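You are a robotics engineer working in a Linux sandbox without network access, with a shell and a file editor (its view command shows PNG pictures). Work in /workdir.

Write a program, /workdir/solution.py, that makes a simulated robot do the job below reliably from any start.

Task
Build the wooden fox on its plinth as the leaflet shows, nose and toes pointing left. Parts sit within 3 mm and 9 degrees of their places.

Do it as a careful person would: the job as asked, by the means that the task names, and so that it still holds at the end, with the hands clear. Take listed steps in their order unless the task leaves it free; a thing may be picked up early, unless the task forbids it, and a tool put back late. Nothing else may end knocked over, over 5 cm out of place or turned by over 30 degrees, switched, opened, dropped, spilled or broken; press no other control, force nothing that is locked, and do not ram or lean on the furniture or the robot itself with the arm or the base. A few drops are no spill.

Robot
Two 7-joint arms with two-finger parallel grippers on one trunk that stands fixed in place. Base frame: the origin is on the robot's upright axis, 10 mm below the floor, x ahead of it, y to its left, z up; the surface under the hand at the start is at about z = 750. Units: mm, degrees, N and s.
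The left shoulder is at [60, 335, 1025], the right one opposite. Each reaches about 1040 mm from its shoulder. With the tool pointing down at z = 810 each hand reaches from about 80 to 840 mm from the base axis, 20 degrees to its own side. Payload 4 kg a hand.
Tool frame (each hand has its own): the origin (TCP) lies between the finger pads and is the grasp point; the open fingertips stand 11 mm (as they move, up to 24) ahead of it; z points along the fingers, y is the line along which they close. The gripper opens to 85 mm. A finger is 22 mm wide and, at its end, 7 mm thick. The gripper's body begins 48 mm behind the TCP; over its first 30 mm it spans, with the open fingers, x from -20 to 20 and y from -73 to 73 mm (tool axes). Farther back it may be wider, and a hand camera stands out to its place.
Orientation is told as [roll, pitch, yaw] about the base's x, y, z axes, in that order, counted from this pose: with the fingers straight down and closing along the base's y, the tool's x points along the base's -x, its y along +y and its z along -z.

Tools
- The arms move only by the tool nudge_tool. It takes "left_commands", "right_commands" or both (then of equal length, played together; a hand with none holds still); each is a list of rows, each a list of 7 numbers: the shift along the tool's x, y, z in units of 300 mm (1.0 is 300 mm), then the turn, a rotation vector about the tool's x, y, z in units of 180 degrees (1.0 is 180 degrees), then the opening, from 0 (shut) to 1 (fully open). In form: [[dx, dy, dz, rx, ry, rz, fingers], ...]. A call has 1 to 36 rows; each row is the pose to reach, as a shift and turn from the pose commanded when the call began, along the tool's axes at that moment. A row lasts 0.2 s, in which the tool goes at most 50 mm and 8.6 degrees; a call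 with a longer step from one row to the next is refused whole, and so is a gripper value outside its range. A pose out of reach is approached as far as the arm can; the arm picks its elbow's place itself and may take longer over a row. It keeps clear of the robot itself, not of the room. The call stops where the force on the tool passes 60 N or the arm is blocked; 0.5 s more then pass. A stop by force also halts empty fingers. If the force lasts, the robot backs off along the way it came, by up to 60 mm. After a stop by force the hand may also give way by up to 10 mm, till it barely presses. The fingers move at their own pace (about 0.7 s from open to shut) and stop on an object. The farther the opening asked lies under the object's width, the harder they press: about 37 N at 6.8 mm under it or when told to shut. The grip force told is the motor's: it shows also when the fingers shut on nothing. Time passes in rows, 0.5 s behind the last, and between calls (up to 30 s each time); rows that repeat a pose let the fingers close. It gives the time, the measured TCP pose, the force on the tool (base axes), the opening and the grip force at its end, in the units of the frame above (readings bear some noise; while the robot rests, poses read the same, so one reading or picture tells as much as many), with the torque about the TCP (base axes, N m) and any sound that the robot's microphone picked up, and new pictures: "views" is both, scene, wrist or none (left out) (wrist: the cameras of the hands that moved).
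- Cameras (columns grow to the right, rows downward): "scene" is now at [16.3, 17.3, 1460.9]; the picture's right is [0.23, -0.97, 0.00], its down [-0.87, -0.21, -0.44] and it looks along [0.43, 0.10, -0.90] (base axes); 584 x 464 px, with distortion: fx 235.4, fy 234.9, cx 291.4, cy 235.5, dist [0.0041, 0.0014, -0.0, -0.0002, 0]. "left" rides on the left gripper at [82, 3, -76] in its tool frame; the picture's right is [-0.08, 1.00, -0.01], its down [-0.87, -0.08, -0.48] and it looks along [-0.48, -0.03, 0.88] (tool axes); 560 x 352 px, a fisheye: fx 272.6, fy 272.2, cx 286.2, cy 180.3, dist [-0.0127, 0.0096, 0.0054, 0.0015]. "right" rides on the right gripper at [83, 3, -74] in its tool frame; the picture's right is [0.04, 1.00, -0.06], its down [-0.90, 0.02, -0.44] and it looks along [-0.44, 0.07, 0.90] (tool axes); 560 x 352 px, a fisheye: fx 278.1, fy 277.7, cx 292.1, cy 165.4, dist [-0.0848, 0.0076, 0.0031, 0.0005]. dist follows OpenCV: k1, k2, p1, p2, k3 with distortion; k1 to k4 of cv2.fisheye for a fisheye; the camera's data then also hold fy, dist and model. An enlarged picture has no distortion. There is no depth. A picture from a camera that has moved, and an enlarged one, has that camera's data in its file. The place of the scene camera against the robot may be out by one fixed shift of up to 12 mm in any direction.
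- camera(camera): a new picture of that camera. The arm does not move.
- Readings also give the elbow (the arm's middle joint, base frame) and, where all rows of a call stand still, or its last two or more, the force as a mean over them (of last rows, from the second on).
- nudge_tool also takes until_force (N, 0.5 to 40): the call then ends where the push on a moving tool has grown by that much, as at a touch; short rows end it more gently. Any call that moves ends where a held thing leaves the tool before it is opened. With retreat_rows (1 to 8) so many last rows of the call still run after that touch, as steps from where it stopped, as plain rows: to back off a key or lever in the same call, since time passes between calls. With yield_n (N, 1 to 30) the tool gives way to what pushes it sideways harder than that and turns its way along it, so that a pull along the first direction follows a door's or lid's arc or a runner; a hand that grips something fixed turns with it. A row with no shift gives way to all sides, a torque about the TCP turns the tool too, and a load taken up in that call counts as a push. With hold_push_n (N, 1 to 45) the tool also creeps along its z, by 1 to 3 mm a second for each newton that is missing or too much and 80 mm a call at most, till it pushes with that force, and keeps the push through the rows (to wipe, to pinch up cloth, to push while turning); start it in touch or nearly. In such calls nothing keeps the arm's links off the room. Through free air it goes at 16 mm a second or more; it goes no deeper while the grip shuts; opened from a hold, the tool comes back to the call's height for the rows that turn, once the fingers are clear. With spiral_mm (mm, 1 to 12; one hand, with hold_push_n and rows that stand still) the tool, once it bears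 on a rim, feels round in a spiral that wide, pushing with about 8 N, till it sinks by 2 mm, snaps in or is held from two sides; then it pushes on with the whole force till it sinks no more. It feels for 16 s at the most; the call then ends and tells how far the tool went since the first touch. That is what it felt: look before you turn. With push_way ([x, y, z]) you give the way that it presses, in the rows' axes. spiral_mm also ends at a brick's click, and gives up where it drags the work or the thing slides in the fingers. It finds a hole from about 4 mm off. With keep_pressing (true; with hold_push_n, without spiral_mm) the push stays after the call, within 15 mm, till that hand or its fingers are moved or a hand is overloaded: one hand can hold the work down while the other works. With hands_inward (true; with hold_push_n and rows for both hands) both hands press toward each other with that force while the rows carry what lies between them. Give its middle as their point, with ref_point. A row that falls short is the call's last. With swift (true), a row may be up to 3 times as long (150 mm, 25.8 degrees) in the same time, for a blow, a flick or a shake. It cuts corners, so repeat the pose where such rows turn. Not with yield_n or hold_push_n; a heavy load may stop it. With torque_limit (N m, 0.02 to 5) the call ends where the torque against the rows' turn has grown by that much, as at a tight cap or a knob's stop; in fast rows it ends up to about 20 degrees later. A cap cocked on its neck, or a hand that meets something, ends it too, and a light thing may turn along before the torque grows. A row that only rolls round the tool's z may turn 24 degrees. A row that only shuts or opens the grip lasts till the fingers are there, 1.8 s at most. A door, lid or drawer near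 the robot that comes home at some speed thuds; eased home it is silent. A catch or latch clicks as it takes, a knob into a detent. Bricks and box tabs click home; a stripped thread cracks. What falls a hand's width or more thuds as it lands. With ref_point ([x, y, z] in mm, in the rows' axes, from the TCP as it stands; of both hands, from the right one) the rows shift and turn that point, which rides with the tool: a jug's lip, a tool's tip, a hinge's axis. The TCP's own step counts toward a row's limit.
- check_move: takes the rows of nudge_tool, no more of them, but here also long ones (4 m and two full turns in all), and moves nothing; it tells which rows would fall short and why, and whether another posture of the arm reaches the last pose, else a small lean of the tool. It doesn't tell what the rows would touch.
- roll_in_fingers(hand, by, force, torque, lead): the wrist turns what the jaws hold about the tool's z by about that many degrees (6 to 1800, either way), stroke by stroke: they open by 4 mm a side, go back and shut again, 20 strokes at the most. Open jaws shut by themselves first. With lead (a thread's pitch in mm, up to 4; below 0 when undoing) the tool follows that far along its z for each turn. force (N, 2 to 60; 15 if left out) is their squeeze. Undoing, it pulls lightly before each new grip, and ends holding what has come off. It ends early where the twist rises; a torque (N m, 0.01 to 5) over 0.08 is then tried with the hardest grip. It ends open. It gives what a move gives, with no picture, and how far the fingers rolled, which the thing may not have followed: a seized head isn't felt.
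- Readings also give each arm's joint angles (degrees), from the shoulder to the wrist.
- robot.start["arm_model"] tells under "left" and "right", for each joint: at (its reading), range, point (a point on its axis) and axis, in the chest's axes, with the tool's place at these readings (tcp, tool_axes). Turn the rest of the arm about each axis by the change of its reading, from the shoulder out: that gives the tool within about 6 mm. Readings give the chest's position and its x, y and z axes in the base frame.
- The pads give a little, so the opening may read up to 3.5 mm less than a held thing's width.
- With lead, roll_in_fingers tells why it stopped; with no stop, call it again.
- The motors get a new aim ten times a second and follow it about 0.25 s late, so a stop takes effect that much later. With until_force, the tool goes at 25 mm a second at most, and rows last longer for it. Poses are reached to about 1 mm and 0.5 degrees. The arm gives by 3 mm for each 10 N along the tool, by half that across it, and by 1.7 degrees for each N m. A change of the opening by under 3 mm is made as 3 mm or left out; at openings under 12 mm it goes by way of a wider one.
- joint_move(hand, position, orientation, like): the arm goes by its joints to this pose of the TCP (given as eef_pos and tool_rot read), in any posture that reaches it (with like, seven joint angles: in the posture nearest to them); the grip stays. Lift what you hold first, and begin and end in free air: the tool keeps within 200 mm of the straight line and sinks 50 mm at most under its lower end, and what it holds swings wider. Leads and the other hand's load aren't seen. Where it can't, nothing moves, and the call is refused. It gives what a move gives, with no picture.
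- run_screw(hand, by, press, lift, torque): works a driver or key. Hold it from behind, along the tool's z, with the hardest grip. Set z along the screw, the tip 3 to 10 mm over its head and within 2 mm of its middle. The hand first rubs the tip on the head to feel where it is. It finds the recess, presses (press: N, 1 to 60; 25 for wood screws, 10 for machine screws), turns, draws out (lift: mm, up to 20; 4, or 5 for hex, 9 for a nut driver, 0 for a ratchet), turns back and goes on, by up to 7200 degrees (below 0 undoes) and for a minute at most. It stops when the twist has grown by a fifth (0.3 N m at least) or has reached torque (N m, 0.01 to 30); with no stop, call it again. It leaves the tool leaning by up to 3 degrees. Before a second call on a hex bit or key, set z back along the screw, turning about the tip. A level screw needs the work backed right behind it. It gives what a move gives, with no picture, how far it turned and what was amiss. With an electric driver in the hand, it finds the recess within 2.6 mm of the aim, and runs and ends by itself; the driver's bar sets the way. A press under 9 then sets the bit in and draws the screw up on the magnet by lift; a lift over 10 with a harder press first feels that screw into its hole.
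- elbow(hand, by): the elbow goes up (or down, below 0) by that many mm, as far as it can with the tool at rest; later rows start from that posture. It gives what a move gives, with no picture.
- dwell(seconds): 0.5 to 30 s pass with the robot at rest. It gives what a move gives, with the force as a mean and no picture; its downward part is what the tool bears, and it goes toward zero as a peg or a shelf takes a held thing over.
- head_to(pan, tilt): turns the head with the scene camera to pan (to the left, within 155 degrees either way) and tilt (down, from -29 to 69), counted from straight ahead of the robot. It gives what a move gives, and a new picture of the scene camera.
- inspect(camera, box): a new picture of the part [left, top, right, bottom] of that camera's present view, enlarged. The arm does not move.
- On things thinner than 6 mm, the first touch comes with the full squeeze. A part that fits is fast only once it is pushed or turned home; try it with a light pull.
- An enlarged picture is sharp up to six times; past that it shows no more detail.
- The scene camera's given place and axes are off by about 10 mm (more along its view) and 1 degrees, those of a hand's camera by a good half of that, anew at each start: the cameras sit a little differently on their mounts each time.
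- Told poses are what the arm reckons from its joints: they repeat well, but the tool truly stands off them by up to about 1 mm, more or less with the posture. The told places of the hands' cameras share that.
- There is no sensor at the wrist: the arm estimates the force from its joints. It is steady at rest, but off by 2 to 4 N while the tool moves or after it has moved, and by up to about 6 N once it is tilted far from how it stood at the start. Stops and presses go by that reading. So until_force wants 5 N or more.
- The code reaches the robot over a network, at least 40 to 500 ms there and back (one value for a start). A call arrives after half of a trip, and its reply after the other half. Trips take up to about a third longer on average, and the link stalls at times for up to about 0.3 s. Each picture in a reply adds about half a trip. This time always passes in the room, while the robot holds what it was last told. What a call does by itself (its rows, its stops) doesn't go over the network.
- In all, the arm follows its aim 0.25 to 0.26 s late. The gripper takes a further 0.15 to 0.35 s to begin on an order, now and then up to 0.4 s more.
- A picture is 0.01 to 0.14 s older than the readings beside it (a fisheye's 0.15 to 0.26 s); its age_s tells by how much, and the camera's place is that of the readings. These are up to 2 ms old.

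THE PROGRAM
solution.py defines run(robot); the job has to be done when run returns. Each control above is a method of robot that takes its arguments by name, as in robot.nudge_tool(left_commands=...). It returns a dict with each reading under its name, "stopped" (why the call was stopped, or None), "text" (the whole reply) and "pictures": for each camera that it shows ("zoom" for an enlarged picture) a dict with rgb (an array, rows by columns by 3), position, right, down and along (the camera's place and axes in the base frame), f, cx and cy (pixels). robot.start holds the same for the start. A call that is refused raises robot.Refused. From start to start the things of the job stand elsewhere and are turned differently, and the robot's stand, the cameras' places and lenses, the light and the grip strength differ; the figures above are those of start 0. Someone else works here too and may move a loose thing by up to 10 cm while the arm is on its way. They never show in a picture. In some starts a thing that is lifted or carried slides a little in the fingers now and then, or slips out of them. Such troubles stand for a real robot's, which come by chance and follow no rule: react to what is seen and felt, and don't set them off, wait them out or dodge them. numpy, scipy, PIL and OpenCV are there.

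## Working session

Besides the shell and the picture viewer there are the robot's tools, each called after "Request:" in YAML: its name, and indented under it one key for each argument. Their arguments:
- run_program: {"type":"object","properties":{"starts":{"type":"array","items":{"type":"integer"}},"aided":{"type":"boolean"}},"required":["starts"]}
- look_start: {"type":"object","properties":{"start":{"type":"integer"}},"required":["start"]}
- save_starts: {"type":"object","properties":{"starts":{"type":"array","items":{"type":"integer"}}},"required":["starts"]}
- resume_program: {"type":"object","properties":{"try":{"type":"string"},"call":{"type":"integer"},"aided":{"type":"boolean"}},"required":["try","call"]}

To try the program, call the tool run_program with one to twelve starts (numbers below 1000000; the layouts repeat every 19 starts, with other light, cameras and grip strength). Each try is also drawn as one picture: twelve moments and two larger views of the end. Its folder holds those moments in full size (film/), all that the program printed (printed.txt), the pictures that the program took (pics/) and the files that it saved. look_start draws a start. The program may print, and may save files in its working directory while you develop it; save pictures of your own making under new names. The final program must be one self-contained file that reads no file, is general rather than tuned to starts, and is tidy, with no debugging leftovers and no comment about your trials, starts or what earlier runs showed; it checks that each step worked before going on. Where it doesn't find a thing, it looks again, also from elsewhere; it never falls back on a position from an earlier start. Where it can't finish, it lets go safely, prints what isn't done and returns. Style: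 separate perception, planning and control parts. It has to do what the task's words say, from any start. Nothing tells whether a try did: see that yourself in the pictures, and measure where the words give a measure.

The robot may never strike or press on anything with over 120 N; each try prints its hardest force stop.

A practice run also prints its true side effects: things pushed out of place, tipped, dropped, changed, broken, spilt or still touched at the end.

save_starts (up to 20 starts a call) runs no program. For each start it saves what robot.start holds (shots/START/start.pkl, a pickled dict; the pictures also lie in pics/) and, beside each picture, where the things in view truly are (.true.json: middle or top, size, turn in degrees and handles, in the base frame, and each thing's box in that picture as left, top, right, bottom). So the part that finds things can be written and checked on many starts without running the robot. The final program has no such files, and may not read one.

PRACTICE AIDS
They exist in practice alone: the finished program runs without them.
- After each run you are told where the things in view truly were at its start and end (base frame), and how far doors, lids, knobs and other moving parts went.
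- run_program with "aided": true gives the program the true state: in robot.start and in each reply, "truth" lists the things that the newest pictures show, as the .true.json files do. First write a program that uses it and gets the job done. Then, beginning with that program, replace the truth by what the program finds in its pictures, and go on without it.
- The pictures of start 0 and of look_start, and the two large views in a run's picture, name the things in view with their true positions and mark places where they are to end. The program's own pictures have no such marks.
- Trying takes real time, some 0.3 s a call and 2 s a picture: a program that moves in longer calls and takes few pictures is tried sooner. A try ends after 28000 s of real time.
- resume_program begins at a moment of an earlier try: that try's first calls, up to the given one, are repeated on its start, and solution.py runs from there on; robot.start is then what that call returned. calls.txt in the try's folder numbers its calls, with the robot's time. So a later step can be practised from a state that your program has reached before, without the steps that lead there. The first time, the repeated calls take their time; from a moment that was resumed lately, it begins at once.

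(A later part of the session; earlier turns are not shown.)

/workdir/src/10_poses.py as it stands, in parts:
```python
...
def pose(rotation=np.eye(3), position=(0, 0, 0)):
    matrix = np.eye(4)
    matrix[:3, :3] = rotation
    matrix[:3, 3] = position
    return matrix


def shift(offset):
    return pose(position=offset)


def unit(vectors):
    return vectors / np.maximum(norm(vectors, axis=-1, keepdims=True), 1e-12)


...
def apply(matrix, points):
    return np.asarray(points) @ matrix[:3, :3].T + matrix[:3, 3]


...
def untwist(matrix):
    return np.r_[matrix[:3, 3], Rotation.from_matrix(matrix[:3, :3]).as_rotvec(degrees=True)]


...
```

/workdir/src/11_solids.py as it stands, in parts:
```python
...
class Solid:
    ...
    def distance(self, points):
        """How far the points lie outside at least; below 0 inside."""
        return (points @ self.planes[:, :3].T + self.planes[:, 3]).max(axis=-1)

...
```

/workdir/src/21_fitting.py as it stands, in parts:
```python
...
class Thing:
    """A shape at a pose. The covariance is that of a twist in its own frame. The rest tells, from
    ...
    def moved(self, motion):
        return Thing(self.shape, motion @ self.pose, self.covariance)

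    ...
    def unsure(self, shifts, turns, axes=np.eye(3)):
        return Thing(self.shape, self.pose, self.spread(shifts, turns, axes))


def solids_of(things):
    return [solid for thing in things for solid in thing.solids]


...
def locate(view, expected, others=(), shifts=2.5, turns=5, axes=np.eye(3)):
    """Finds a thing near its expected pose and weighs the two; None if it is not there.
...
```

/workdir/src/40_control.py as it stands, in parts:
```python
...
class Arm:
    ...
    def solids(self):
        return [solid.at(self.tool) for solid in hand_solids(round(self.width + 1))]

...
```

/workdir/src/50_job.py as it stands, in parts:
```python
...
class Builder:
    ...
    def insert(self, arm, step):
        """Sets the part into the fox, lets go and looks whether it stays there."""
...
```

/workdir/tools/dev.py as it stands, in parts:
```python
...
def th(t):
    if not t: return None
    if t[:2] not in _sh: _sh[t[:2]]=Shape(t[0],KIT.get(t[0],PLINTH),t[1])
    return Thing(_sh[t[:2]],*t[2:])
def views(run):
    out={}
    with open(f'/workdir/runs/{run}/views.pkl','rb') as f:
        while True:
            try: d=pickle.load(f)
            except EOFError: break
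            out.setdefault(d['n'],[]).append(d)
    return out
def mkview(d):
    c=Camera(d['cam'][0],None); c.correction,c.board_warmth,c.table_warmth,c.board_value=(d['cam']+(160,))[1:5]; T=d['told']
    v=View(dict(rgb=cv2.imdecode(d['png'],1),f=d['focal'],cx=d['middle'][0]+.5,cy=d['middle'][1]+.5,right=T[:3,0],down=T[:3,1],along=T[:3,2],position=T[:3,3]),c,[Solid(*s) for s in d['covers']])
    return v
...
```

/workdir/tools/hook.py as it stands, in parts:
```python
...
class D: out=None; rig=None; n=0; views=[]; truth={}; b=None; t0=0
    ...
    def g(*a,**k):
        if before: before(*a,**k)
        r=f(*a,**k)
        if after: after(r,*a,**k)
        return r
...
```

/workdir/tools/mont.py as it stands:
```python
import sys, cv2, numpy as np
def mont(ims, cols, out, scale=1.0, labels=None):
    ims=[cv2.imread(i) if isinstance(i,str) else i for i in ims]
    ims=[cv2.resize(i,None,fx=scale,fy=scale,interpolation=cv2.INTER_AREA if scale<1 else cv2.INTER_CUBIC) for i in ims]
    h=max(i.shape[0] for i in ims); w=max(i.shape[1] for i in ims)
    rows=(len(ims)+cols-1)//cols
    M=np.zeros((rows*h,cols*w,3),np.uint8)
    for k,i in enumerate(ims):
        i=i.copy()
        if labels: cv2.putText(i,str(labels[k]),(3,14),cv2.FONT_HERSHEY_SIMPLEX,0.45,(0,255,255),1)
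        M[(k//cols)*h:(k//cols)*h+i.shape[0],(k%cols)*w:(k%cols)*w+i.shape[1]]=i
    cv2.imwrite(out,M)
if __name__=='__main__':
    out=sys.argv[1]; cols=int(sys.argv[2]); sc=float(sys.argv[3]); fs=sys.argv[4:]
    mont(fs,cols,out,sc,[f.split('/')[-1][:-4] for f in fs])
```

```bash
cd /workdir && cat src/23_detect.py src/30_kinematics.py src/40_control.py; cat tools/hook.py tools/sum.sh tools/lg.sh tools/pic.sh
```

```text
class Finder:
    """Explains the painted patches of one view by loose parts."""

    def __init__(self, view, shapes, bench, known, hints=()):
        self.view, self.shapes, self.bench = view, shapes, bench
        self.known, self.hints = [bench.plinth, *known], hints
        self.coarse = view.camera.name == "scene"
        self.pixel = view.pixel_size(view.on_plane(view.size / 2, bench.height))
        pixels = np.dstack(np.meshgrid(*map(np.arange, view.size)))
        off_table = bench.beyond_table(view.on_plane(pixels, bench.height - bench.THICKNESS)) > -3
        slab, *tenons = bench.plinth.solids
        top = Solid(slab.corners[slab.corners[:, 2] > bench.plinth.centre[2]], slab.planes)
        on_plinth = cv2.erode(view.silhouette([top]), self._disc(2)) > 0
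        self.blind = (off_table | self._covered(view.covers, 5) | self._covered(solids_of(known) + tenons, 2.5)
                      | (self._covered([slab], 2.5) & ~on_plinth))
        self.paints = view.paints[..., :WOOD].copy()
        if (on_plinth & ~self.blind).any():
            value = view.rgb.max(axis=2)
            light = value[on_plinth] / np.median(value[on_plinth & ~self.blind])
            self.paints[on_plinth, BLACK] *= ramp(light, 0.7, 0.5)
            self.paints[on_plinth, WHITE] *= ramp(light, 1.25, 1.45)

    def _disc(self, radius):
        return cv2.getStructuringElement(cv2.MORPH_ELLIPSE, (2 * int(round(radius / self.pixel)) + 1,) * 2)

    def _covered(self, solids, margin):
        return cv2.dilate(self.view.silhouette(solids), self._disc(margin)) > 0

    def parts(self):
        found = []
        open_pixels = self.paints.sum(axis=2) > 0.5
        for _ in range(30):
            patch = self._largest_patch(open_pixels & ~self.blind)
            if patch is None:
                break
            thing = self._explain(patch)
            explained = self._covered(thing.solids, 1.5) if thing else np.zeros_like(patch)
            if (explained & patch).sum() * self.pixel ** 2 < 60:
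                open_pixels &= ~patch
                continue
            found.append(thing)
            self.known.append(thing)
            self.blind |= explained
        return found

    def _largest_patch(self, mask):
        mask = cv2.morphologyEx(mask.astype(np.uint8), cv2.MORPH_OPEN, self._disc(1.2))
        _, labels, stats, _ = cv2.connectedComponentsWithStats(cv2.morphologyEx(mask, cv2.MORPH_CLOSE, self._disc(2)))
        areas = stats[1:, cv2.CC_STAT_AREA] * self.pixel ** 2
        return labels == areas.argmax() + 1 if areas.max(initial=0) > 100 else None

    def _explain(self, patch):
        """The part that best explains the patch, or one of the parts that make it up."""
        pixels = np.argwhere(patch)[:, ::-1]
        stride = max(int(5 / self.pixel), int(np.sqrt(len(pixels) / 120)))
        amounts = self.paints[patch].sum(axis=0)
        amounts += (cv2.dilate(patch.astype(np.uint8), np.ones((int(24 / self.pixel),) * 2)) & self.blind).sum()

        def merit(thing):
            if thing is None:
                return 0
            share = (self._covered(thing.solids, 1) & patch).sum() / len(pixels)
            return thing.match + 0.3 * share + 0.04 * (thing.tilt < 25) - (share < 0.03)

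        def best_of(guesses):
            fits = sorted(map(self._fit, guesses), key=merit, reverse=True)[:3]
            return max([best] + [self._settled(thing) for thing in fits if thing.match > 0.3], key=merit)

        hints = [Thing(hint.shape, hint.pose) for hint in self.hints if (self.view.silhouette(hint.solids) & patch).any()]
        middle, scattered, best = pixels.mean(axis=0)[None], pixels[(pixels % stride == 0).all(axis=1)], None
        for spots, most, guesses in ((middle, 7, hints), (scattered, 14, [])):
            spots = spots[self.view.inside(spots, 14 / self.pixel)]
            best = best_of(guesses + (self._proposals(spots, amounts, most) if len(spots) else []))
            best = best and best_of(self._look_alikes(best))
            if best and best.match > GOOD_MATCH:
                break
        return best if best and best.match > LEAST_MATCH - 0.05 * self.coarse and best.seen > 0.5 else None

    @staticmethod
    def _look_alikes(thing):
        """The part turned by quarters where it lies, and round its own axis too if it is not upright."""
        rolls = [(0, 90), (0, 270), *product((0, 90, 180, 270), [180])] * int(thing.tilt > 35)
        return [Thing(thing.shape, pose(turn(Z, yaw) @ thing.pose[:3, :3] @ turn(Z, roll), thing.centre)
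                      @ shift(-thing.shape.centre)) for yaw, roll in [(0, 0), (90, 0), (180, 0), (270, 0), *rolls]]

    def _settled(self, thing):
        """The part resting flat on the ground, unless the picture speaks against that."""
        def at_height(rotation, ground):
            height = ground - ((thing.shape.corners - thing.shape.centre) @ rotation[2]).min()
            centre = self.view.on_plane(self.view.project(thing.centre), height)
            return pose(rotation, centre) @ shift(-thing.shape.centre)

        rotation = thing.pose[:3, :3]
        level = turn_between(rotation @ thing.rest[2], Z) @ rotation
        flat = max((fit(self.view, Thing(thing.shape, at_height(level, ground)).unsure((1.5, 1.5, 0.4), (0.15, 0.15, 3)),
                        self.known) for ground in {self.bench.ground(thing.centre, margin) for margin in (-6, 6)}),
                   key=lambda fitted: fitted.match)
        if flat.match > thing.match - (0.15 if self.coarse else 0.05):
            return flat
        if self.coarse:
            thing.pose = at_height(rotation, self.bench.ground(thing.centre))
        return thing

    def _fit(self, guess):
        at_edge = abs(self.bench.beyond_board(guess.centre)) < guess.shape.radius
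        guess = guess.unsure(3, 8) if at_edge else guess.unsure((2.5, 2.5, 1.5), (4, 4, 8))
        return fit(self.view, guess, self.known)

    def _turns(self, shape, at_edge):
        """The ways in which the shape may lie; over the board's edge it may also lean."""
        yaws = Rotation.from_rotvec(np.outer(np.arange(0, 360, 12), Z), degrees=True).as_matrix()
        turns = [yaws @ rest for rest in shape.rests]
        if at_edge:
            turns += [turn(axis, lean) @ yaws for axis in self.bench.frame[:3, :2].T for lean in (-14, 14)]
        return np.vstack(turns)

    def _proposals(self, spots, amounts, most):
        """Rough poses, centred on the spots, whose painted surface covers most of the like paint."""
        view, ranked = self.view, []
        evidence = np.where(self.blind[..., None], 0, 2 * self.paints - 1)
        evidence = cv2.GaussianBlur(evidence, (0, 0), 1.2 / self.pixel)
        places = view.on_plane(spots, self.bench.height + 12)
        place = places.mean(axis=0)
        to_pixels = view.project(place + np.eye(3)) - view.project(place)
        sight = unit(view.eye - place)
        magnification = norm(np.cross(*to_pixels.T))
        for shape in self.shapes:
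            turns = self._turns(shape, abs(self.bench.beyond_board(places)).min() < shape.radius)
            painted = np.flatnonzero(shape.face_paints[:200] < WOOD)
            paints = shape.face_paints[painted]
            weights = np.maximum(sight @ turns @ shape.face_normals[painted].T, 0) * shape.area / 200 * magnification
            likely = (weights @ np.eye(WOOD)[paints] < 1.5 * amounts + 250 * magnification).all(axis=1)
            turns, weights = turns[likely], weights[likely]
            offsets = (shape.face_points[painted] - shape.centre) @ (turns.transpose(0, 2, 1) @ to_pixels)
            middles = np.einsum("ijk,ij->ik", offsets, weights) / weights.sum(axis=1)[:, None]
            offsets = (offsets - middles[:, None]).round().astype(np.int32)
            scores = np.zeros((len(turns), len(spots)))
            for k, (column, row) in enumerate(spots.round().astype(np.int32)):
                rows = (offsets[..., 1] + row).clip(0, view.size[1] - 1)
                columns = (offsets[..., 0] + column).clip(0, view.size[0] - 1)
                scores[:, k] = (evidence[rows, columns, paints] * weights).sum(axis=1)
            best = scores.max(axis=1) * np.where(turns[:, 2, 2] > 0.9, 1.15, 1)
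            ranked += [(best[k], shape, turns[k], spots[scores[k].argmax()] - middles[k]) for k in np.argsort(-best)[:5 * most]]

        chosen = []
        for score, shape, rotation, pixel in sorted(ranked, key=lambda entry: -entry[0]):
            above_ground = -((shape.corners - shape.centre) @ rotation[2]).min()
            ground = self.bench.ground(view.on_plane(pixel, self.bench.height + above_ground))
            thing = Thing(shape, pose(rotation, view.on_plane(pixel, ground + above_ground)) @ shift(-shape.centre))
            alike = [gap(other.pose, thing.pose)[1] for other in chosen if other.shape is shape]
            if score > 30 * magnification and len(chosen) < most and len(alike) < most / 2 and min(alike, default=180) > 25:
                chosen.append(thing)
        return chosen


# ======================================================================================
# Planning
# ======================================================================================

class Kinematics:
    """An arm as shoulder, elbow and wrist, with the elbow held as high as it goes."""

    def __init__(self, start, side):
        model = start["arm_model"][side]
        chest = pose(np.array(start["chest axes"]).T, start["chest position"])
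        self.shoulder, elbow, wrist = apply(chest, model["point"])[1::2]
        self.upper = norm(elbow - self.shoulder)
        self.fore = norm(wrist - elbow)
        self.hand = norm(apply(chest, model["tcp"]) - wrist)
        self.span = self.upper + self.fore - 4
        hinge = np.array(model["tool_axes"]) @ model["axis"][5]
        self.roll_sign = np.sign(np.dot(model["tool_axes"][2], model["axis"][6]))
        self.roll_zero = self.roll_sign * model["at"][6] + np.degrees(np.arctan2(hinge[1], hinge[0]))

    def wrist(self, tool):
        return tool[:3, 3] - self.hand * tool[:3, 2]

    def stretch(self, tool):
        return norm(self.wrist(tool) - self.shoulder)

    def elbow(self, tool):
        line = unit(self.wrist(tool) - self.shoulder)
        length = np.clip(self.stretch(tool), 150, self.span)
        along = (self.upper ** 2 - self.fore ** 2 + length ** 2) / (2 * length)
        rise = np.sqrt(self.upper ** 2 - along ** 2)
        return self.shoulder + along * line + rise * unit(Z - line[2] * line)

    def wrist_angles(self, tool):
        """The last three joints: twist of the forearm, bend of the wrist, roll of the hand."""
        elbow = self.elbow(tool)
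        forearm = unit(self.wrist(tool) - elbow)
        hinge = np.cross(forearm, tool[:3, 2])
        roll = self.roll_zero - np.degrees(np.arctan2(hinge @ tool[:3, 1], hinge @ tool[:3, 0]))
        return (angle_between(hinge, np.cross(elbow - self.shoulder, forearm)),
                angle_between(forearm, tool[:3, 2]), (roll + 180) % 360 - 180)

    def reaches(self, tool):
        """Whether the arm gets there within its joints' ranges, clear of the trunk and the other arm."""
        twisted, bend, roll = self.wrist_angles(tool)
        ahead, aside, _ = self.wrist(tool)
        return (270 < self.stretch(tool) < self.span and twisted < 120 and 30 < bend < 114 and abs(roll) < 168
                and ahead > 170 and aside * np.sign(self.shoulder[1]) > -185)

    def eased(self, tool, pivot=None):
        """The pose leaned about the pivot, or else its TCP, just enough to come within reach."""
        pivot = tool[:3, 3] if pivot is None else pivot
        axis = np.cross(pivot - self.shoulder, Z) * (1 if self.stretch(tool) > 400 else -1)
        for lean in range(0, 41, 2):
            leaned = pose(turn(axis, lean), pivot) @ shift(-pivot) @ tool
            if 265 < self.stretch(leaned) < self.span and self.wrist_angles(leaned)[1] < 114:
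                return leaned
        return tool

    def rolled(self, tool, roll):
        """The pose turned about its z so that the last joint reads the given angle."""
        return tool @ pose(turn(Z, roll - self.wrist_angles(tool)[2]))

    def above(self, point, roll):
        """The rotation of a hand that points down at the point with this angle of its last joint."""
        return self.rolled(pose(FINGERS_DOWN, point + 150 * Z), roll)[:3, :3]

    def sweep(self, start, goal, start_roll):
        """Poses along the line from start to goal that turn the way the last joint allows."""
        first, last = self.wrist_angles(start)[2], self.wrist_angles(goal)[2]
        first += 360 * round((start_roll - first) / 360)
        end = pose(turn_between(start[:3, 2], goal[:3, 2]) @ start[:3, :3], goal[:3, 3])
        distance, lean = gap(start, end)
        count = int(max(distance / 42, lean / 6, abs(last - first) / 15)) + 1
        return [self.rolled(self.eased(blend(start, end, s)), first + s * (last - first))
                for s in np.arange(1, count + 1) / count]


# ======================================================================================
# Control
# ======================================================================================

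class Rig:
    """The link to the robot; it keeps the newest readings."""

    def __init__(self, robot):
        self.robot = robot
        self.readings = robot.start

    def call(self, control, **arguments):
        try:
            reply = getattr(self.robot, control)(**arguments)
        except self.robot.Refused as refusal:
            raise Trouble(f"{control} was refused: {refusal}") from refusal
        if "left_eef_pos" in reply:
            self.readings = reply
        return reply

    def picture(self, camera):
        return self.call("camera", camera=camera)["pictures"][camera]

    def zoom(self, camera, frame, points, covers=()):
        """An enlarged view of the points by the camera that now stands at this frame."""
        box = camera.box_around(apply(inv(frame), points))
        if box is None:
            raise Trouble(f"the {camera.name} camera does not face the place")
        return View(self.call("inspect", camera=camera.name, box=box)["pictures"]["zoom"], camera, covers)


class Arm:
    def __init__(self, rig, side):
        self.rig, self.side = rig, side
        self.kinematics = Kinematics(rig.robot.start, side)
        self.camera = Camera(side, rig.picture(side))
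        self.told_mount = inv(self.tool) @ told_frame(self.camera.lens)
        self.opening = min(self.width, 85)
        self.aim, self.free_moves = self.tool, 1
        self.held = None

    def reading(self, name):
        return self.rig.readings[f"{self.side}_{name}"]

    @property
    def tool(self):
        rotation = Rotation.from_euler("xyz", self.reading("tool_rot"), degrees=True)
        return pose(rotation.as_matrix() @ FINGERS_DOWN, self.reading("eef_pos"))

    @property
    def width(self):
        return self.reading("width")

    @property
    def force(self):
        return norm(self.reading("ft_force"))

    @property
    def roll(self):
        return self.kinematics.roll_sign * self.reading("joint angles")[6]

    @property
    def mount(self):
        return self.told_mount @ self.camera.correction

    @property
    def solids(self):
        return [solid.at(self.tool) for solid in hand_solids(round(self.width + 1))]

    @property
    def holding(self):
        return self.reading("gripper_force") > 4 and self.width > 6

    def lookout(self, point, distance, rotation, slant=12, aside=0):
        """A tool pose from which the hand's camera sees the point at these angles to the fingers."""
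        sight = turn(Y, -slant) @ turn(X, aside) @ Z
        return self.kinematics.eased(pose(rotation, point - rotation @ (self.mount[:3, 3] + distance * sight)), point)

    def look(self, points):
        return self.rig.zoom(self.camera, self.tool @ self.mount, points, self.solids[:6])

    def follow(self, path, step=48, swing=8, rest=0, free=False, **options):
        """Goes through the poses in straight lines. Returns why it ended early, or None."""
        path = list(path)
        if swing > 8.5:
            options["swift"] = True
        while path:
            poses = [self.aim]
            while path and len(poses) <= 36 - rest:
                distance, angle = gap(poses[-1], path[0])
                count = int(max(distance / step, angle / swing)) + 1
                poses.append(path.pop(0) if count == 1 else blend(poses[-1], path[0], 1 / count))
            rows = [[*(untwist(inv(self.aim) @ tool) / [300, 300, 300, 180, 180, 180]).tolist(), self.opening / 85]
                    for tool in poses[1:] + poses[-1:] * rest]
            reply = self.rig.call("nudge_tool", **{f"{self.side}_commands": rows}, **options)
            if reply["stopped"]:
                self.aim, self.free_moves = self.tool, 0
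                return reply["stopped"]
            # Rows count from the commanded pose, which is not told: in free air it is the readings' mean.
            self.aim = poses[-1]
            if free and self.force < 9:
                distance, angle = gap(self.tool, self.aim)
                self.free_moves = self.free_moves + 1 if distance < 1.5 and angle < 1 else 1
                self.aim = blend(self.aim, self.tool, 1 / min(self.free_moves, 5))
        return None

    def go(self, path, **options):
        """Goes through free air to the last of the poses."""
        stopped = self.follow(path, free=True, **options)
        if not stopped and self.force < 8 and gap(self.aim, path[-1])[0] > 1.5:
            stopped = self.follow(path[-1:], free=True, **options)
        if stopped or gap(self.tool, path[-1])[0] > 5:
            raise Trouble(f"the {self.side} arm did not get through: {stopped or 'it fell short'}")

    def cruise(self, path):
        """Goes a long way through free air. A turning hand swings the elbow aside, toward a wall
        maybe, so it goes in stages and raises the elbow between them."""
        while path:
            count = 1 + len(list(takewhile(lambda tool: gap(self.aim, tool)[1] < 75, path[1:])))
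            stage, path = path[:count], path[count:]
            if not path:
                self.go(stage, swing=20, rest=2)
            elif stopped := self.follow(stage, swing=20, free=True):
                raise Trouble(f"the {self.side} arm did not get through: {stopped}")
            elbow, best = self.reading("elbow"), self.kinematics.elbow(self.tool)
            if best[2] - elbow[2] > 70 or abs(elbow[1]) > max(abs(best[1]), abs(self.kinematics.shoulder[1])) + 30:
                self.rig.call("elbow", hand=self.side, by=200)

    def feel(self, goal, force):
        """Goes gently toward the goal till it is there or meets that much force."""
        self.follow([goal], step=4, until_force=force)

    def probe(self, point):
        """The height at which the shut fingers touch the level surface near this point."""
        self.opening = 0
        tips = self.kinematics.rolled(pose(FINGERS_DOWN, point), np.clip(self.roll, -130, 130))
        above = self.kinematics.eased(shift((fingertip(0) + 25) * Z) @ tips, point + 25 * Z)
        self.go([self.kinematics.eased(shift(40 * Z) @ above), above])
        self.feel(shift(-50 * Z) @ above, 6)
        height = hand_corners(self.tool, 0)[:, 2].min()
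        self.go([above, self.kinematics.eased(shift(40 * Z) @ above)])
        self.opening = 85
        if abs(height - point[2]) > 14:
            raise Trouble(f"the {self.side} hand felt no surface where it was seen")
        return height

    def push_home(self, tool):
        """Lowers what is held to this pose, and rocks it round if it catches. Tells whether it got there."""
        self.go([shift(height * Z) @ tool for height in (19, 12)], step=8, rest=1)
        aim = shift((tool - self.tool)[:3, 3].clip(-1, 1) * (0.7, 0.7, 0)) @ tool
        self.follow([shift(height * Z) @ aim for height in (10, -4, -1)], step=4, until_force=22)
        for radius in (0.7, 1.5):
            if 2 < self.tool[2, 3] - tool[2, 3] < 10:
                self.follow([shift(offset) @ aim for offset in (*disc(-Z, radius), -4 * Z, -4 * Z, -Z)], step=4)
        return self.tool[2, 3] - tool[2, 3] < 2

    def set_fingers(self, opening):
        self.opening = float(np.clip(opening, 0, 85))
        self.follow([self.aim], rest=1)

    def park(self):
        """Takes the hand up to its own side, out of the way of the other arm and the scene camera."""
        kinematics = self.kinematics
        home = kinematics.rolled(pose(FINGERS_DOWN, kinematics.shoulder + [410, 0, 55]), np.clip(self.roll, -130, 130))
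        if gap(self.tool, home)[0] > 20:
            up = kinematics.eased(shift(max(home[2, 3] - 80 - self.tool[2, 3], 0) * Z) @ self.tool)
            try:
                self.cruise([up] + kinematics.sweep(up, home, self.roll))
            except Trouble:
                self.unwind(kinematics.rolled(home, 0))

    def unwind(self, tool):
        """Goes by the joints to the pose, with the elbow up and the wrist amid its range."""
        angles = Rotation.from_matrix(tool[:3, :3] @ FINGERS_DOWN).as_euler("xyz", degrees=True)
        self.rig.call("joint_move", hand=self.side, position=tool[:3, 3].tolist(), orientation=angles.tolist(),
                      like=[0, 15, 0, 85, 0, 80, 0])
        self.aim, self.free_moves = self.tool, 0


# ---------------- dev hook ----------------
import time as _t, pickle as _pk, traceback as _tb, os as _os
np.set_printoptions(precision=2,suppress=True,linewidth=220)
class D: out=None; rig=None; n=0; views=[]; truth={}; b=None; t0=0
def log(*a):
    print(f"[{D.rig.readings['time'] if D.rig else 0:.0f} {_t.time()-D.t0:.0f} #{D.n}]",' '.join(' '.join(map(str,a)).replace('np.float64','').replace('array','').split(' ')).replace('   ',' ').replace('  ',' '),file=D.out,flush=True)
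def _wrap(owner,name,after=None,before=None):
    f=getattr(owner,name) if owner else globals()[name]
    def g(*a,**k):
        if before: before(*a,**k)
        r=f(*a,**k)
        if after: after(r,*a,**k)
        return r
    if owner: setattr(owner,name,g)
    else: globals()[name]=g
def _draw(view,things,tag,others=()):
    im=np.ascontiguousarray((255*(view.rgb[...,::-1].clip(0,255)/255)**0.7).astype(np.uint8))
    for t in things:
        o=Outline(view,t,in_the_way(view.covers+solids_of([x for x in others if x is not t]),t,view.eye))
        for q in o.pixels: cv2.circle(im,(int(q[0]*8),int(q[1]*8)),8,(0,255,0),-1,cv2.LINE_AA,3)
        if len(o.pixels): cv2.putText(im,f'{t.shape.name} {t.match:.2f}',(int(o.pixels[:,0].min()),max(30,int(o.pixels[:,1].min())-4)),0,0.55,(255,0,255),2)
    cv2.imwrite(f'o{view.n:04d}_{tag}.jpg',im)
def _call(r,self,control,**k):
    D.rig=self; D.n+=1
    for t in r.get('truth') or []: pass
    if r.get('truth') is not None: D.truth=r['truth']
    D.text=r['text']
    if 'right_elbow' in r:
        if control=='elbow': log('   elbow',k['hand'],D.el[k['hand']],'->',r[k['hand']+'_elbow'])
        D.el={s:r[s+'_elbow'] for s in ('left','right')}
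    if r.get('stopped') and 'as much as was asked' not in r['stopped']: log('   stopped:',r['stopped'][:200])
    snd=[l for l in r['text'].splitlines() if 'sound' in l.lower() or 'heard' in l.lower()]
    if snd: log('   sound',snd)
_wrap(Rig,'call',_call)
def _zoom(v,self,*a,**k): v.n=D.n
_wrap(Rig,'zoom',_zoom)
def _s(t): return f"{t.shape.name}@{t.pose[:3,3].round(1)} yaw {np.degrees(np.arctan2(t.pose[1,0],t.pose[0,0])):.1f} tilt {t.tilt:.1f} m{t.edges:.2f} p{t.paint:.2f} s{t.seen:.2f}" if t else 'None'
def _th(t): return t and (t.shape.name,t.shape.scale,t.pose,t.covariance,t.edges,t.paint,t.seen)
def _keep(kind,view,**k):
    c=view.camera
    with open('views.pkl','ab') as f: _pk.dump(dict(kind=kind,n=view.n,cam=(c.name,c.correction,c.board_warmth,c.table_warmth,c.board_value),covers=[(s.corners,s.planes) for s in view.covers],told=view.told,focal=view.focal,middle=view.middle,png=cv2.imencode('.png',view.raw)[1],truth=D.truth,**k),f)
def _vinit(r,self,picture,*a,**k): self.raw=picture['rgb']; self.n=D.n
_wrap(View,'__init__',_vinit)
def _sp(r,view,guess,riders=()): log('plinth',view.camera.name,_s(r)); _draw(view,[r] if r else guess,'plinth'); _keep('plinth',view,guess=[_th(g) for g in guess],riders=[_th(g) for g in riders],result=_th(r))
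_wrap(None,'sight_plinth',_sp)
_wrap(None,'calibrate',lambda r,s,t:t and log('cal',_s(r),round(r.shape.scale,4),'res',round(D.res,2),list(t.values()),[untwist(c.correction) for c in {v.camera:0 for v,_ in s}]))
def _loc(r,view,exp,others=(),*a,**k):
    log('  locate',_s(r),'miss',r and untwist(inv(exp.pose)@r.pose)); _draw(view,[r or exp],'loc_'+exp.shape.name+('' if r else '_FAIL'),others)
    _keep('locate',view,guess=_th(exp),result=_th(r),others=[_th(o) for o in others],args=(a,k))
_wrap(None,'locate',_loc)
def _parts(r,self,view):
    log(' parts',view.camera.name,'; '.join(_s(t) for t in r)); _draw(view,r,'find',r+self.world.fixed)
    b=self.bench
    _keep('find',view,result=[_th(t) for t in r],built=[_th(t) for t in self.world.built.values()],hints=[_th(t) for t in self.world.loose],bench={**b.__dict__,'plinth':_th(b.plinth)})
_wrap(Builder,'parts_in',_parts)
_wrap(Builder,'survey',lambda r,self:log('SURVEY',len(self.world.loose),sorted(t.shape.name for t in self.world.loose)))
_wrap(Builder,'attempt',before=lambda self,*a:(setattr(D,'b',self),log('STEP',self.open_steps[0].name,self.open_steps[0].position[:2])))
_wrap(Builder,'review',before=lambda self:log('REVIEW'))
_wrap(Planner,'next_move',lambda p,*a:log(' plan',p and (p.side,_s(p.thing),untwist(p.grasp.tool@pose(FINGERS_DOWN)).round(),round(p.grasp.width,1),round(p.opening),None if p.place is None else untwist(p.place).round())))
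_wrap(Arm,'set_fingers',lambda r,self,o:log('  fingers',round(o,1),self.width,self.reading('gripper_force'),'F',self.reading('ft_force')))
def _fol(r,self,path,**k):
    e=(self.tool-path[-1])[:3,3]; q=np.round(self.reading('joint angles')).astype(int)
    if 'until_force' in k: log('  feel','STOP' if r else '',e,'F',self.reading('ft_force'),'q',q)
    elif len(path)==15 and k.get('step')==4: log('  ROCK',e,self.reading('ft_force'))
    elif k.get('free') and (r or norm(e)>2): log('  FOLLOW',self.side,r and r[:60],e,self.tool[:3,3],q,self.reading('ft_force'),'' if r else D.text[:D.text.find('time')][:300])
_wrap(Arm,'follow',_fol)
_wrap(World,'build_in',lambda r,self,t,step:log(' BUILT',step.name,untwist(inv(self.drawn(step).pose)@t.pose)))
_wrap(World,'follow',before=lambda self,p:log('  plinth slide',(p.centre-self.bench.plinth.centre).round(1)))
_wrap(None,'least_squares',lambda r,*a,**k:setattr(D,'res',abs(r.fun).mean()))
_wrap(Trouble,'__init__',lambda r,self,*a:log('TROUBLE',*a))
_run=run
def run(robot):
    D.out=open('out.txt','w'); D.t0=_t.time(); D.n=0; D.rig=None
    import builtins; globals()['print']=lambda *a,**k: builtins.print(*a,**k) if 'file' in k or a[0]=='built' else None
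    try: _run(robot)
    except Exception: log(_tb.format_exc()); print('built','EXC',_tb.format_exc()[-200:])
    log('END'); D.b and _pk.dump(dict(plinth=_th(D.b.bench.plinth),built=[(s.name,s.position,_th(t)) for s,t in D.b.world.built.items()]),open('end.pkl','wb')); print('built',D.b and len(D.b.world.built),'t',D.rig.readings['time'],'wall',round(_t.time()-D.t0))
#!/bin/bash
for d in "$@"; do f=$d/out.txt; echo "== ${d#runs/} $(grep ' cal ' $f | tail -1 | grep -o '[0-9.]* res [0-9.]*') scene $(grep -m1 'plinth scene' $f | grep -o 'm0\.[0-9]*\|None') rocks $(grep -c ROCK $f) steps $(grep -c STEP $f) looks $(grep -c 'parts [lr]' $f) reviews $(grep -c REVIEW $f) elbows $(grep -c ' elbow ' $f) $(tail -1 $f)"; grep "TROUBLE\|Error" $f | sed -E 's/^\[[0-9]+ [0-9]+ (#[0-9]+)\] TROUBLE/\1/; s/; the commanded.*//; s/stopped in row [0-9]+ \([a-z ]+\)//; s/did not get through//' | awk '{n=$1; $1=""; if(!($0 in c)) o[++k]=$0; if(c[$0]++<4) f[$0]=f[$0]" "n} END{for(i=1;i<=k;i++) print c[o[i]], o[i], f[o[i]]}'; done
#!/bin/bash
awk -F'#' -v a=$2 -v b=$3 '{split($2,x,"]"); if (x[1]>=a&&x[1]<=b) print}' /workdir/runs/$1/out.txt | grep -v "parts scene" | cut -c1-${W:-200}
#!/bin/bash
# pic.sh run cols scale n1 n2 ...
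cd /workdir/runs/$1; c=$2; s=$3; shift 3; python3 /workdir/tools/mont.py /workdir/tmp/a.png $c $s $(for n in "$@"; do ls o$(printf %04d $n)_* 2>/dev/null; done)
```

```bash
cd /workdir && grep -h "plinth slide" runs/01[5-7]*/out.txt | sed 's/.*slide//' | python3 -c "
import sys,numpy as np
a=np.array([[float(x) for x in l.strip(' []\n').split()] for l in sys.stdin])
n=np.linalg.norm(a[:,:2],axis=1); print(len(n),np.percentile(n,[50,90,99]),sorted(n)[-10:])"; grep -n "plinth slide" runs/01[3-7]*/out.txt | awk -F'slide' '{gsub(/[\[\]]/,"",$2); split($2,v," "); if (v[1]^2+v[2]^2>1) print}' | cut -c1-120; grep -n "TROUBLE\| plan " runs/017_start11/out.txt | head -20 | cut -c1-220
```

```text
156 [0.41231056 0.94339811 6.65578099] [np.float64(1.3152946437965907), np.float64(1.4866068747318506), np.float64(1.5231546211727816), np.float64(1.5811388300841898), np.float64(1.8027756377319946), np.float64(2.0615528128088303), np.float64(2.4515301344262523), np.float64(6.609841147864296), np.float64(6.711929677819934), np.float64(7.217340230306453)]
runs/016_start2/out.txt:191:[384 379 #218]  plinth    0.5 -2.4 -0.4
runs/016_start3/out.txt:90:[211 210 #108]  plinth    1. 0.4 -0.4
runs/017_start0/out.txt:316:[716 765 #393]  plinth   1.2 0.1 0.7
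runs/017_start0/out.txt:334:[757 806 #414]  plinth   -1.4 -0.6 0.2
runs/017_start5/out.txt:95:[215 240 #129]  plinth   -0.4 -1. 0.1
runs/017_start5/out.txt:305:[634 677 #391]  plinth   1.3 0.2 0.6
runs/017_start7/out.txt:395:[751 818 #492]  plinth    0.5 -7.2 2.9
runs/017_start8/out.txt:187:[370 404 #244]  plinth    1.2 -6.5 -0.5
runs/017_start8/out.txt:197:[390 426 #256]  plinth   -0.4 6.7 -0.4
runs/017_start8/out.txt:346:[664 718 #431]  plinth   1.9 0.8 0.6
runs/017_start8/out.txt:364:[693 758 #450]  plinth   -1.4 -0.5 0.1
runs/017_start9/out.txt:305:[643 689 #367]  plinth   1.8 0.1 0.4
runs/017_start9/out.txt:323:[681 733 #388]  plinth   -1.3 0.9 0.4
40:[87 132 #58]  plan ('left', 'paw@[314.8 -95.4 746.9] yaw -86.3 tilt 0.1 m0.78 p0.86 s1.00', ([-1., 0., 35., 0., 0., 0.]), (16.6), 31, None)
42:[119 136 #60]  plan ('left', 'paw@[313.7 -95.4 746.6] yaw -86.0 tilt 0.1 m0.87 p0.91 s1.00', ([-1., 0., 35., 0., 0., 0.]), (16.6), 31, None)
56:[142 160 #75]  plan ('left', 'paw@[ 252.5 -169.2 746.8] yaw 6.9 tilt 0.1 m0.62 p0.95 s1.00', ([-1., 0., 35., 0., 0., 0.]), (16.6), 31, None)
59:[153 167 #81]  plan ('left', 'paw@[ 251.5 -169.2 746.5] yaw 7.6 tilt 0.1 m0.85 p0.92 s1.00', ([-1., 0., 35., 0., 0., 0.]), (16.6), 31, None)
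74:[180 197 #99]  plan ('right', 'paw@[ 263.6 -236.6 747. ] yaw 128.8 tilt 0.1 m0.69 p0.91 s1.00', ([ -5., -6., 27., 12., -12., 89.]), (26.9), 36, ([265., -5., 747., 0., 0., 160.]))
76:[191 204 #104]  plan ('right', 'paw@[ 262.7 -238. 746.5] yaw 125.9 tilt 0.1 m0.83 p0.96 s1.00', ([-15., 0., 27., -0., -30., 0.]), (16.6), 31, ([ 265., -8., 747., -0., -0., -140.]))
78:[197 209 #107]  plan ('right', 'paw@[ 262.7 -237.8 746.3] yaw 126.2 tilt 0.1 m0.83 p0.94 s1.00', ([-15., 0., 27., -0., -30., 0.]), (16.6), 31, ([ 265., -8., 747., -0., -0., -140.]))
86:[218 232 #117]  plan ('left', 'paw@[265.7 -8.6 746.7] yaw -140.3 tilt 0.3 m0.00 p0.00 s0.00', ([ 3., 0., 36., 0., 10., 0.]), (16.6), 31, None)
88:[227 238 #120]  plan ('left', 'paw@[265.8 -8.3 746.3] yaw -139.7 tilt 0.1 m0.82 p0.91 s1.00', ([ 3., 0., 36., 0., 10., 0.]), (16.6), 31, None)
103:[249 261 #135]  plan ('left', 'paw@[287.6 466.7 746.2] yaw 179.1 tilt 90.0 m0.57 p0.77 s1.00', ([-14., 17., 23., -79., 24., 45.]), (39.3), 48, ([281., 12., 755., 74., 62., 62.]))
105:[255 266 #137]  plan ('left', 'paw@[286.4 465.5 746.1] yaw -180.0 tilt 90.0 m0.79 p0.93 s0.93', ([-14., 17., 23., -79., 24., 45.]), (39.3), 48, ([281., 12., 755., 74., 62., 62.]))
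109:[265 275 #142] TROUBLE the fingers did not get round the paw
111:[265 276 #142]  plan ('left', 'paw@[286.4 465.5 746.1] yaw -180.0 tilt 90.0 m0.79 p0.93 s0.93', ([-14., 17., 23., -79., 24., 45.]), (39.3), 48, ([281., 12., 755., 74., 62., 62.]))
113:[268 280 #144]  plan ('left', 'paw@[286.3 465.3 746. ] yaw -180.0 tilt 90.0 m0.80 p0.93 s0.94', ([-14., 17., 23., -79., 24., 45.]), (39.3), 48, ([281., 12., 755., 74., 62., 62.]))
117:[278 289 #149] TROUBLE the fingers did not get round the paw
119:[278 289 #149]  plan ('left', 'paw@[286.3 465.3 746. ] yaw -180.0 tilt 90.0 m0.80 p0.93 s0.94', ([-14., 17., 23., -79., 24., 45.]), (39.3), 48, ([281., 12., 755., 74., 62., 62.]))
121:[281 293 #151]  plan ('left', 'paw@[286.2 465.4 746.1] yaw -180.0 tilt 90.0 m0.80 p0.93 s0.94', ([-14., 17., 23., -79., 24., 45.]), (39.3), 48, ([281., 12., 755., 74., 62., 62.]))
125:[291 302 #156] TROUBLE the fingers did not get round the paw
127:[291 302 #156]  plan ('left', 'paw@[286.2 465.4 746.1] yaw -180.0 tilt 90.0 m0.80 p0.93 s0.94', ([-14., 17., 23., -79., 24., 45.]), (39.3), 48, ([281., 12., 755., 74., 62., 62.]))
129:[294 306 #158]  plan ('left', 'paw@[286.5 465.5 746.1] yaw -179.9 tilt 90.0 m0.75 p0.94 s0.93', ([-14., 17., 23., -79., 24., 45.]), (39.3), 48, ([281., 12., 755., 74., 62., 62.]))
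```

```bash
cd /workdir && cat dev.py tools/ed.py 2>/dev/null | head -70; ls tools
```

```text
def sub(f,*pairs):
    p='/workdir/src/'+f if '/' not in f else f; s=open(p).read()
    for a,b in zip(pairs[::2],pairs[1::2]):
        assert s.count(a)==1,(f,s.count(a),a[:70]); s=s.replace(a,b)
    open(p,'w').write(s)
def between(f,a,b,new):
    p='/workdir/src/'+f; s=open(p).read(); assert s.count(a)==1,(f,a); i=s.index(a); j=s.index(b,i+1) if b else len(s)
    open(p,'w').write(s[:i]+new+s[j:])
build.sh
dbg.py
dev.py
ed.py
evalfind.py
hook.py
lg.sh
mfit.py
mfit2.py
mont.py
pic.sh
show.py
sum.sh
```

```bash
cd /workdir && cat tools/dev.py; W=260 tools/lg.sh 017_start11 135 143; tools/pic.sh 017_start11 2 0.9 137 139
```

```text
"""loads src/ as one namespace for offline work"""
import glob,sys,pickle,time,json
sys.path.insert(0,'/workdir/tools')
from mont import mont
for _f in sorted(glob.glob('/workdir/src/*.py')): exec(compile(open(_f).read(),_f,'exec'))
np.set_printoptions(precision=2,suppress=True,linewidth=200)
def draw(view,things,others=(),gamma=0.7,text=True,r=8):
    im=np.ascontiguousarray((255*(view.rgb[...,::-1].clip(0,255)/255)**gamma).astype(np.uint8))
    for t in things:
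        o=Outline(view,t,in_the_way(view.covers+solids_of([x for x in others if x is not t]),t,view.eye))
        for q in o.pixels: cv2.circle(im,(int(q[0]*8),int(q[1]*8)),r,(0,255,0),-1,cv2.LINE_AA,3)
        if text and len(o.pixels): cv2.putText(im,f'{t.shape.name} {t.match:.2f}',(int(o.pixels[:,0].min()),max(30,int(o.pixels[:,1].min())-4)),0,0.55,(255,0,255),2)
    return im
def fk(st,side,q):
    m=st['arm_model'][side]; T=pose(np.array(st['chest axes']).T,st['chest position']); pts=[]
    for p,a,q0,qq in zip(m['point'],m['axis'],m['at'],q):
        pts.append(apply(T,p)); T=T@pose(turn(np.array(a),qq-q0),p)@shift(-np.array(p))
    return T@pose(np.array(m['tool_axes']).T,m['tcp']),np.array(pts)
_sh={}
def th(t):
    if not t: return None
    if t[:2] not in _sh: _sh[t[:2]]=Shape(t[0],KIT.get(t[0],PLINTH),t[1])
    return Thing(_sh[t[:2]],*t[2:])
def views(run):
    out={}
    with open(f'/workdir/runs/{run}/views.pkl','rb') as f:
        while True:
            try: d=pickle.load(f)
            except EOFError: break
            out.setdefault(d['n'],[]).append(d)
    return out
def mkview(d):
    c=Camera(d['cam'][0],None); c.correction,c.board_warmth,c.table_warmth,c.board_value=(d['cam']+(160,))[1:5]; T=d['told']
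    v=View(dict(rgb=cv2.imdecode(d['png'],1),f=d['focal'],cx=d['middle'][0]+.5,cy=d['middle'][1]+.5,right=T[:3,0],down=T[:3,1],along=T[:3,2],position=T[:3,3]),c,[Solid(*s) for s in d['covers']])
    return v
def mkbench(d):
    b=Bench.__new__(Bench); b.__dict__.update(d['bench']); b.plinth=th(b.plinth); return b
def S(t): return f"{t.shape.name}@{t.pose[:3,3].round(1)} yaw {np.degrees(np.arctan2(t.pose[1,0],t.pose[0,0])):.1f} tilt {t.tilt:.1f} m{t.edges:.2f} p{t.paint:.2f} s{t.seen:.2f}" if t else 'None'
[249 261 #135]  locate paw@[453.2 44.8 767.3] yaw -90.0 tilt 0.2 m0.88 p0.80 s0.92 miss [-0.06 -0.31 -0.05 0.09 -0.36 0.11]
[249 261 #135]  BUILT paw [ 0.07 -0.69 -0.52 -0.08 -0.19 0.07]
[249 261 #135] STEP paw (80, -18)
[249 261 #135]  plan ('left', 'paw@[287.6 466.7 746.2] yaw 179.1 tilt 90.0 m0.57 p0.77 s1.00', ([-14., 17., 23., -79., 24., 45.]), (39.3), 48, ([281., 12., 755., 74., 62., 62.]))
[255 266 #137]  parts left foreleg@[308.5 494.2 738.3] yaw 2.0 tilt 0.0 m0.95 p0.97 s1.00; paw@[286.4 465.5 746.1] yaw -180.0 tilt 90.0 m0.79 p0.93 s0.93; foreleg@[299.9 426.6 746.9] yaw -120.5 tilt 0.1 m0.90 p0.94 s1.00
[255 266 #137]  plan ('left', 'paw@[286.4 465.5 746.1] yaw -180.0 tilt 90.0 m0.79 p0.93 s0.93', ([-14., 17., 23., -79., 24., 45.]), (39.3), 48, ([281., 12., 755., 74., 62., 62.]))
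[260 269 #139]  locate paw@[286.3 465.4 746.3] yaw -179.7 tilt 90.1 m0.91 p0.82 s0.56 miss [ 0.1 0.23 -0.05 0.07 0.28 -0.04]
[262 271 #140]  feel STOP [0.66 0.79 4.08] F [-0.1, 0.6, 3.3] q [-14 40 31 123 -31 42 23]
[264 274 #141]  fingers 48.3 48.5 0.1 F [-0.3, 0.8, 2.8]
[265 275 #142] TROUBLE the fingers did not get round the paw
[265 275 #142] STEP paw (80, -18)
[265 276 #142]  plan ('left', 'paw@[286.4 465.5 746.1] yaw -180.0 tilt 90.0 m0.79 p0.93 s0.93', ([-14., 17., 23., -79., 24., 45.]), (39.3), 48, ([281., 12., 755., 74., 62., 62.]))
```

View /workdir/tmp/a.png

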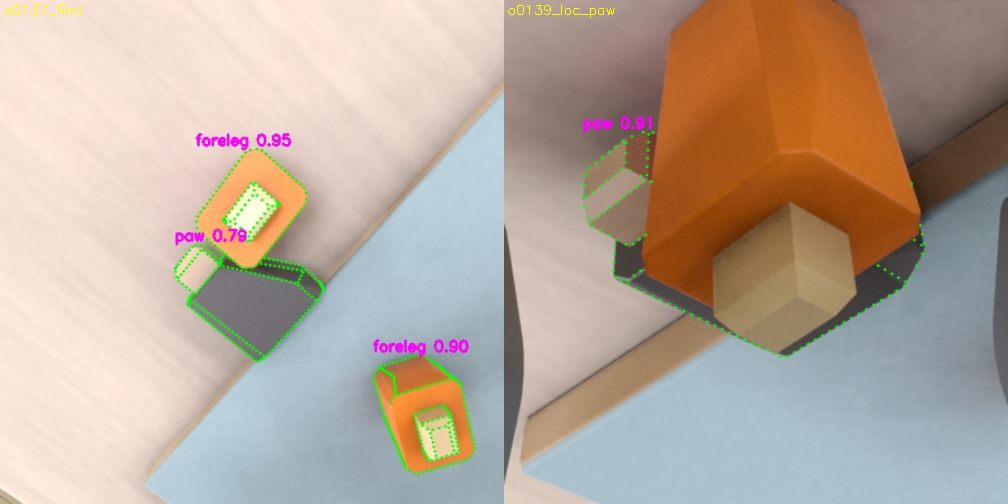

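```bash
cd /workdir && cat > tmp/t1.py <<'E'
import sys; sys.path.insert(0,'tools')
from dev import *
from copy import copy
def assembly(base, riders):
    things = [thing.moved(inv(base.pose)) for thing in (base, *riders)]
    whole = copy(base.shape)
    whole.solids = solids_of(things)
    whole.corners = np.vstack([thing.corners for thing in things])
    for kind, stride in (("edge", 2), ("face", 6)):
        points, normals, paints = (f"{kind}_{name}" for name in ("points", "normals", "paints"))
        setattr(whole, points, np.vstack([apply(t.pose, getattr(t.shape, points)) for t in things])[::stride])
        setattr(whole, normals, np.vstack([getattr(t.shape, normals) @ t.pose[:3, :3].T for t in things])[::stride])
        setattr(whole, paints, np.concatenate([getattr(t.shape, paints) for t in things])[::stride])
    return Thing(whole, base.pose)
def job(run):
    out=[]
    rng=np.random.default_rng(1)
    for n,ds in views(run).items():
        for d in ds:
            if d['kind']=='locate' and d['guess'][0]=='plinth' and d['args'][0] and d['args'][0][0]==(5,5,1):
                v=mkview(d); g=th(d['guess']); o=[th(x) for x in d['others']]
                built=[t for t in o[1:] if g.shape.solids[0].distance(apply(inv(g.pose),t.pose[:3,3])*[1,1,0]+Z)<0]
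                rest=[t for t in o if t not in built]
                fox=assembly(g,built); t0=time.time()
                r=locate(v,fox.unsure((1,1,.6),(.2,.2,.6)),rest,(5,5,1),(.3,.3,3)); dt=time.time()-t0
                off=np.r_[unit(rng.normal(size=2))*7,0]
                r2=locate(v,fox.moved(shift(off)).unsure((1,1,.6),(.2,.2,.6)),rest,(5,5,1),(.3,.3,3))
                f=lambda r: r and f"{untwist(inv(g.pose)@r.pose)[[0,1,5]].round(1)} e{r.edges:.2f} p{r.paint:.2f} s{r.seen:.2f}"
                out.append((len(built),r and norm((r.centre-g.centre)[:2]),r2 and norm((r2.centre-g.centre)[:2]),r and r.edges,dt,f"{run} {n} nb{len(built)} {f(r)} | {f(r2)} {dt:.1f}s"))
    return out
if __name__=='__main__':
    from multiprocessing import Pool
    res=sum(Pool(4).map(job,['017_start0','017_start5','017_start7','017_start8','017_start9']),[])
    for r in res:
        if r[1] is None or r[2] is None or r[1]>1.0 or r[2]>1.5: print(r[-1])
    print(len(res),np.percentile([r[1] for r in res if r[1]],[50,90,100]),np.percentile([r[3] for r in res if r[1]],[0,10,50]),np.mean([r[4] for r in res]))
E
nproc; OMP_NUM_THREADS=1 OPENBLAS_NUM_THREADS=1 python3 tmp/t1.py
```

```text
2
017_start0 414 nb15 [ 0.7 -1.3  0. ] e0.76 p0.97 s0.40 | [ 0.8 -1.3  0. ] e0.76 p0.97 s0.40 2.1s
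017_start5 290 nb10 [ 1.2  0.2 -0.1] e0.69 p0.96 s0.56 | [ 1.5  0.3 -0.3] e0.69 p0.96 s0.55 1.2s
017_start5 411 nb15 [ 0.3 -1.2 -0. ] e0.68 p0.98 s0.41 | [ 0.4 -1.2 -0. ] e0.67 p0.98 s0.41 2.0s
017_start5 428 nb16 [ 0.7 -1.5  0.4] e0.49 p0.98 s0.46 | [ 0.8 -1.8  0.8] e0.49 p0.98 s0.46 2.2s
017_start7 146 nb3 [-0.8 -0.6  0. ] e0.63 p0.91 s0.92 | [-0.8 -0.8  0. ] e0.63 p0.91 s0.92 0.7s
017_start7 269 nb8 [-1.2  0.   0.1] e0.55 p0.93 s0.68 | [-1.2 -0.   0.2] e0.55 p0.93 s0.68 1.3s
017_start7 441 nb14 None | None 2.4s
017_start8 220 nb7 [-1.  -0.6 -0. ] e0.69 p0.95 s0.51 | [-1.  -0.7 -0.1] e0.69 p0.95 s0.51 1.1s
017_start8 244 nb8 [-0.2  0.1  0.1] e0.54 p0.95 s0.46 | None 1.1s
017_start8 431 nb14 [-0.9  0.8  0. ] e0.56 p0.96 s1.00 | [-0.8  1.   0. ] e0.56 p0.96 s1.00 2.4s
017_start8 450 nb15 [-0.1 -1.4  0. ] e0.64 p0.98 s0.40 | [-0.1 -1.5  0.1] e0.64 p0.98 s0.40 2.0s
017_start8 484 nb16 [ 1.5 -0.5  0.1] e0.64 p0.97 s0.51 | [ 1.5 -0.6  0.1] e0.64 p0.97 s0.51 1.6s
017_start9 90 nb1 [-1.8 -0.1 -0.3] e0.63 p0.97 s0.69 | [-1.4 -0.1 -0.6] e0.64 p0.97 s0.69 0.2s
017_start9 217 nb7 [-1.1 -0.2 -0.1] e0.54 p0.96 s0.70 | [-1.2 -0.3 -0.2] e0.55 p0.96 s0.70 0.5s
017_start9 236 nb8 [-1.3  0.2 -0.1] e0.73 p0.97 s0.55 | [-1.4  0.2 -0.1] e0.73 p0.97 s0.55 0.5s
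017_start9 346 nb13 [ 0.4 -0.9 -0. ] e0.66 p0.96 s1.00 | [ 0.4 -0.9 -0.1] e0.66 p0.96 s1.00 0.9s
017_start9 388 nb15 None | None 1.1s
017_start9 409 nb16 [ 0.9 -0.8  0.2] e0.56 p0.98 s0.44 | [ 0.9 -1.   0.3] e0.56 p0.98 s0.44 1.0s
87 [0.53 1.18 1.84] [0.48 0.56 0.67] 1.1083566265544673
```

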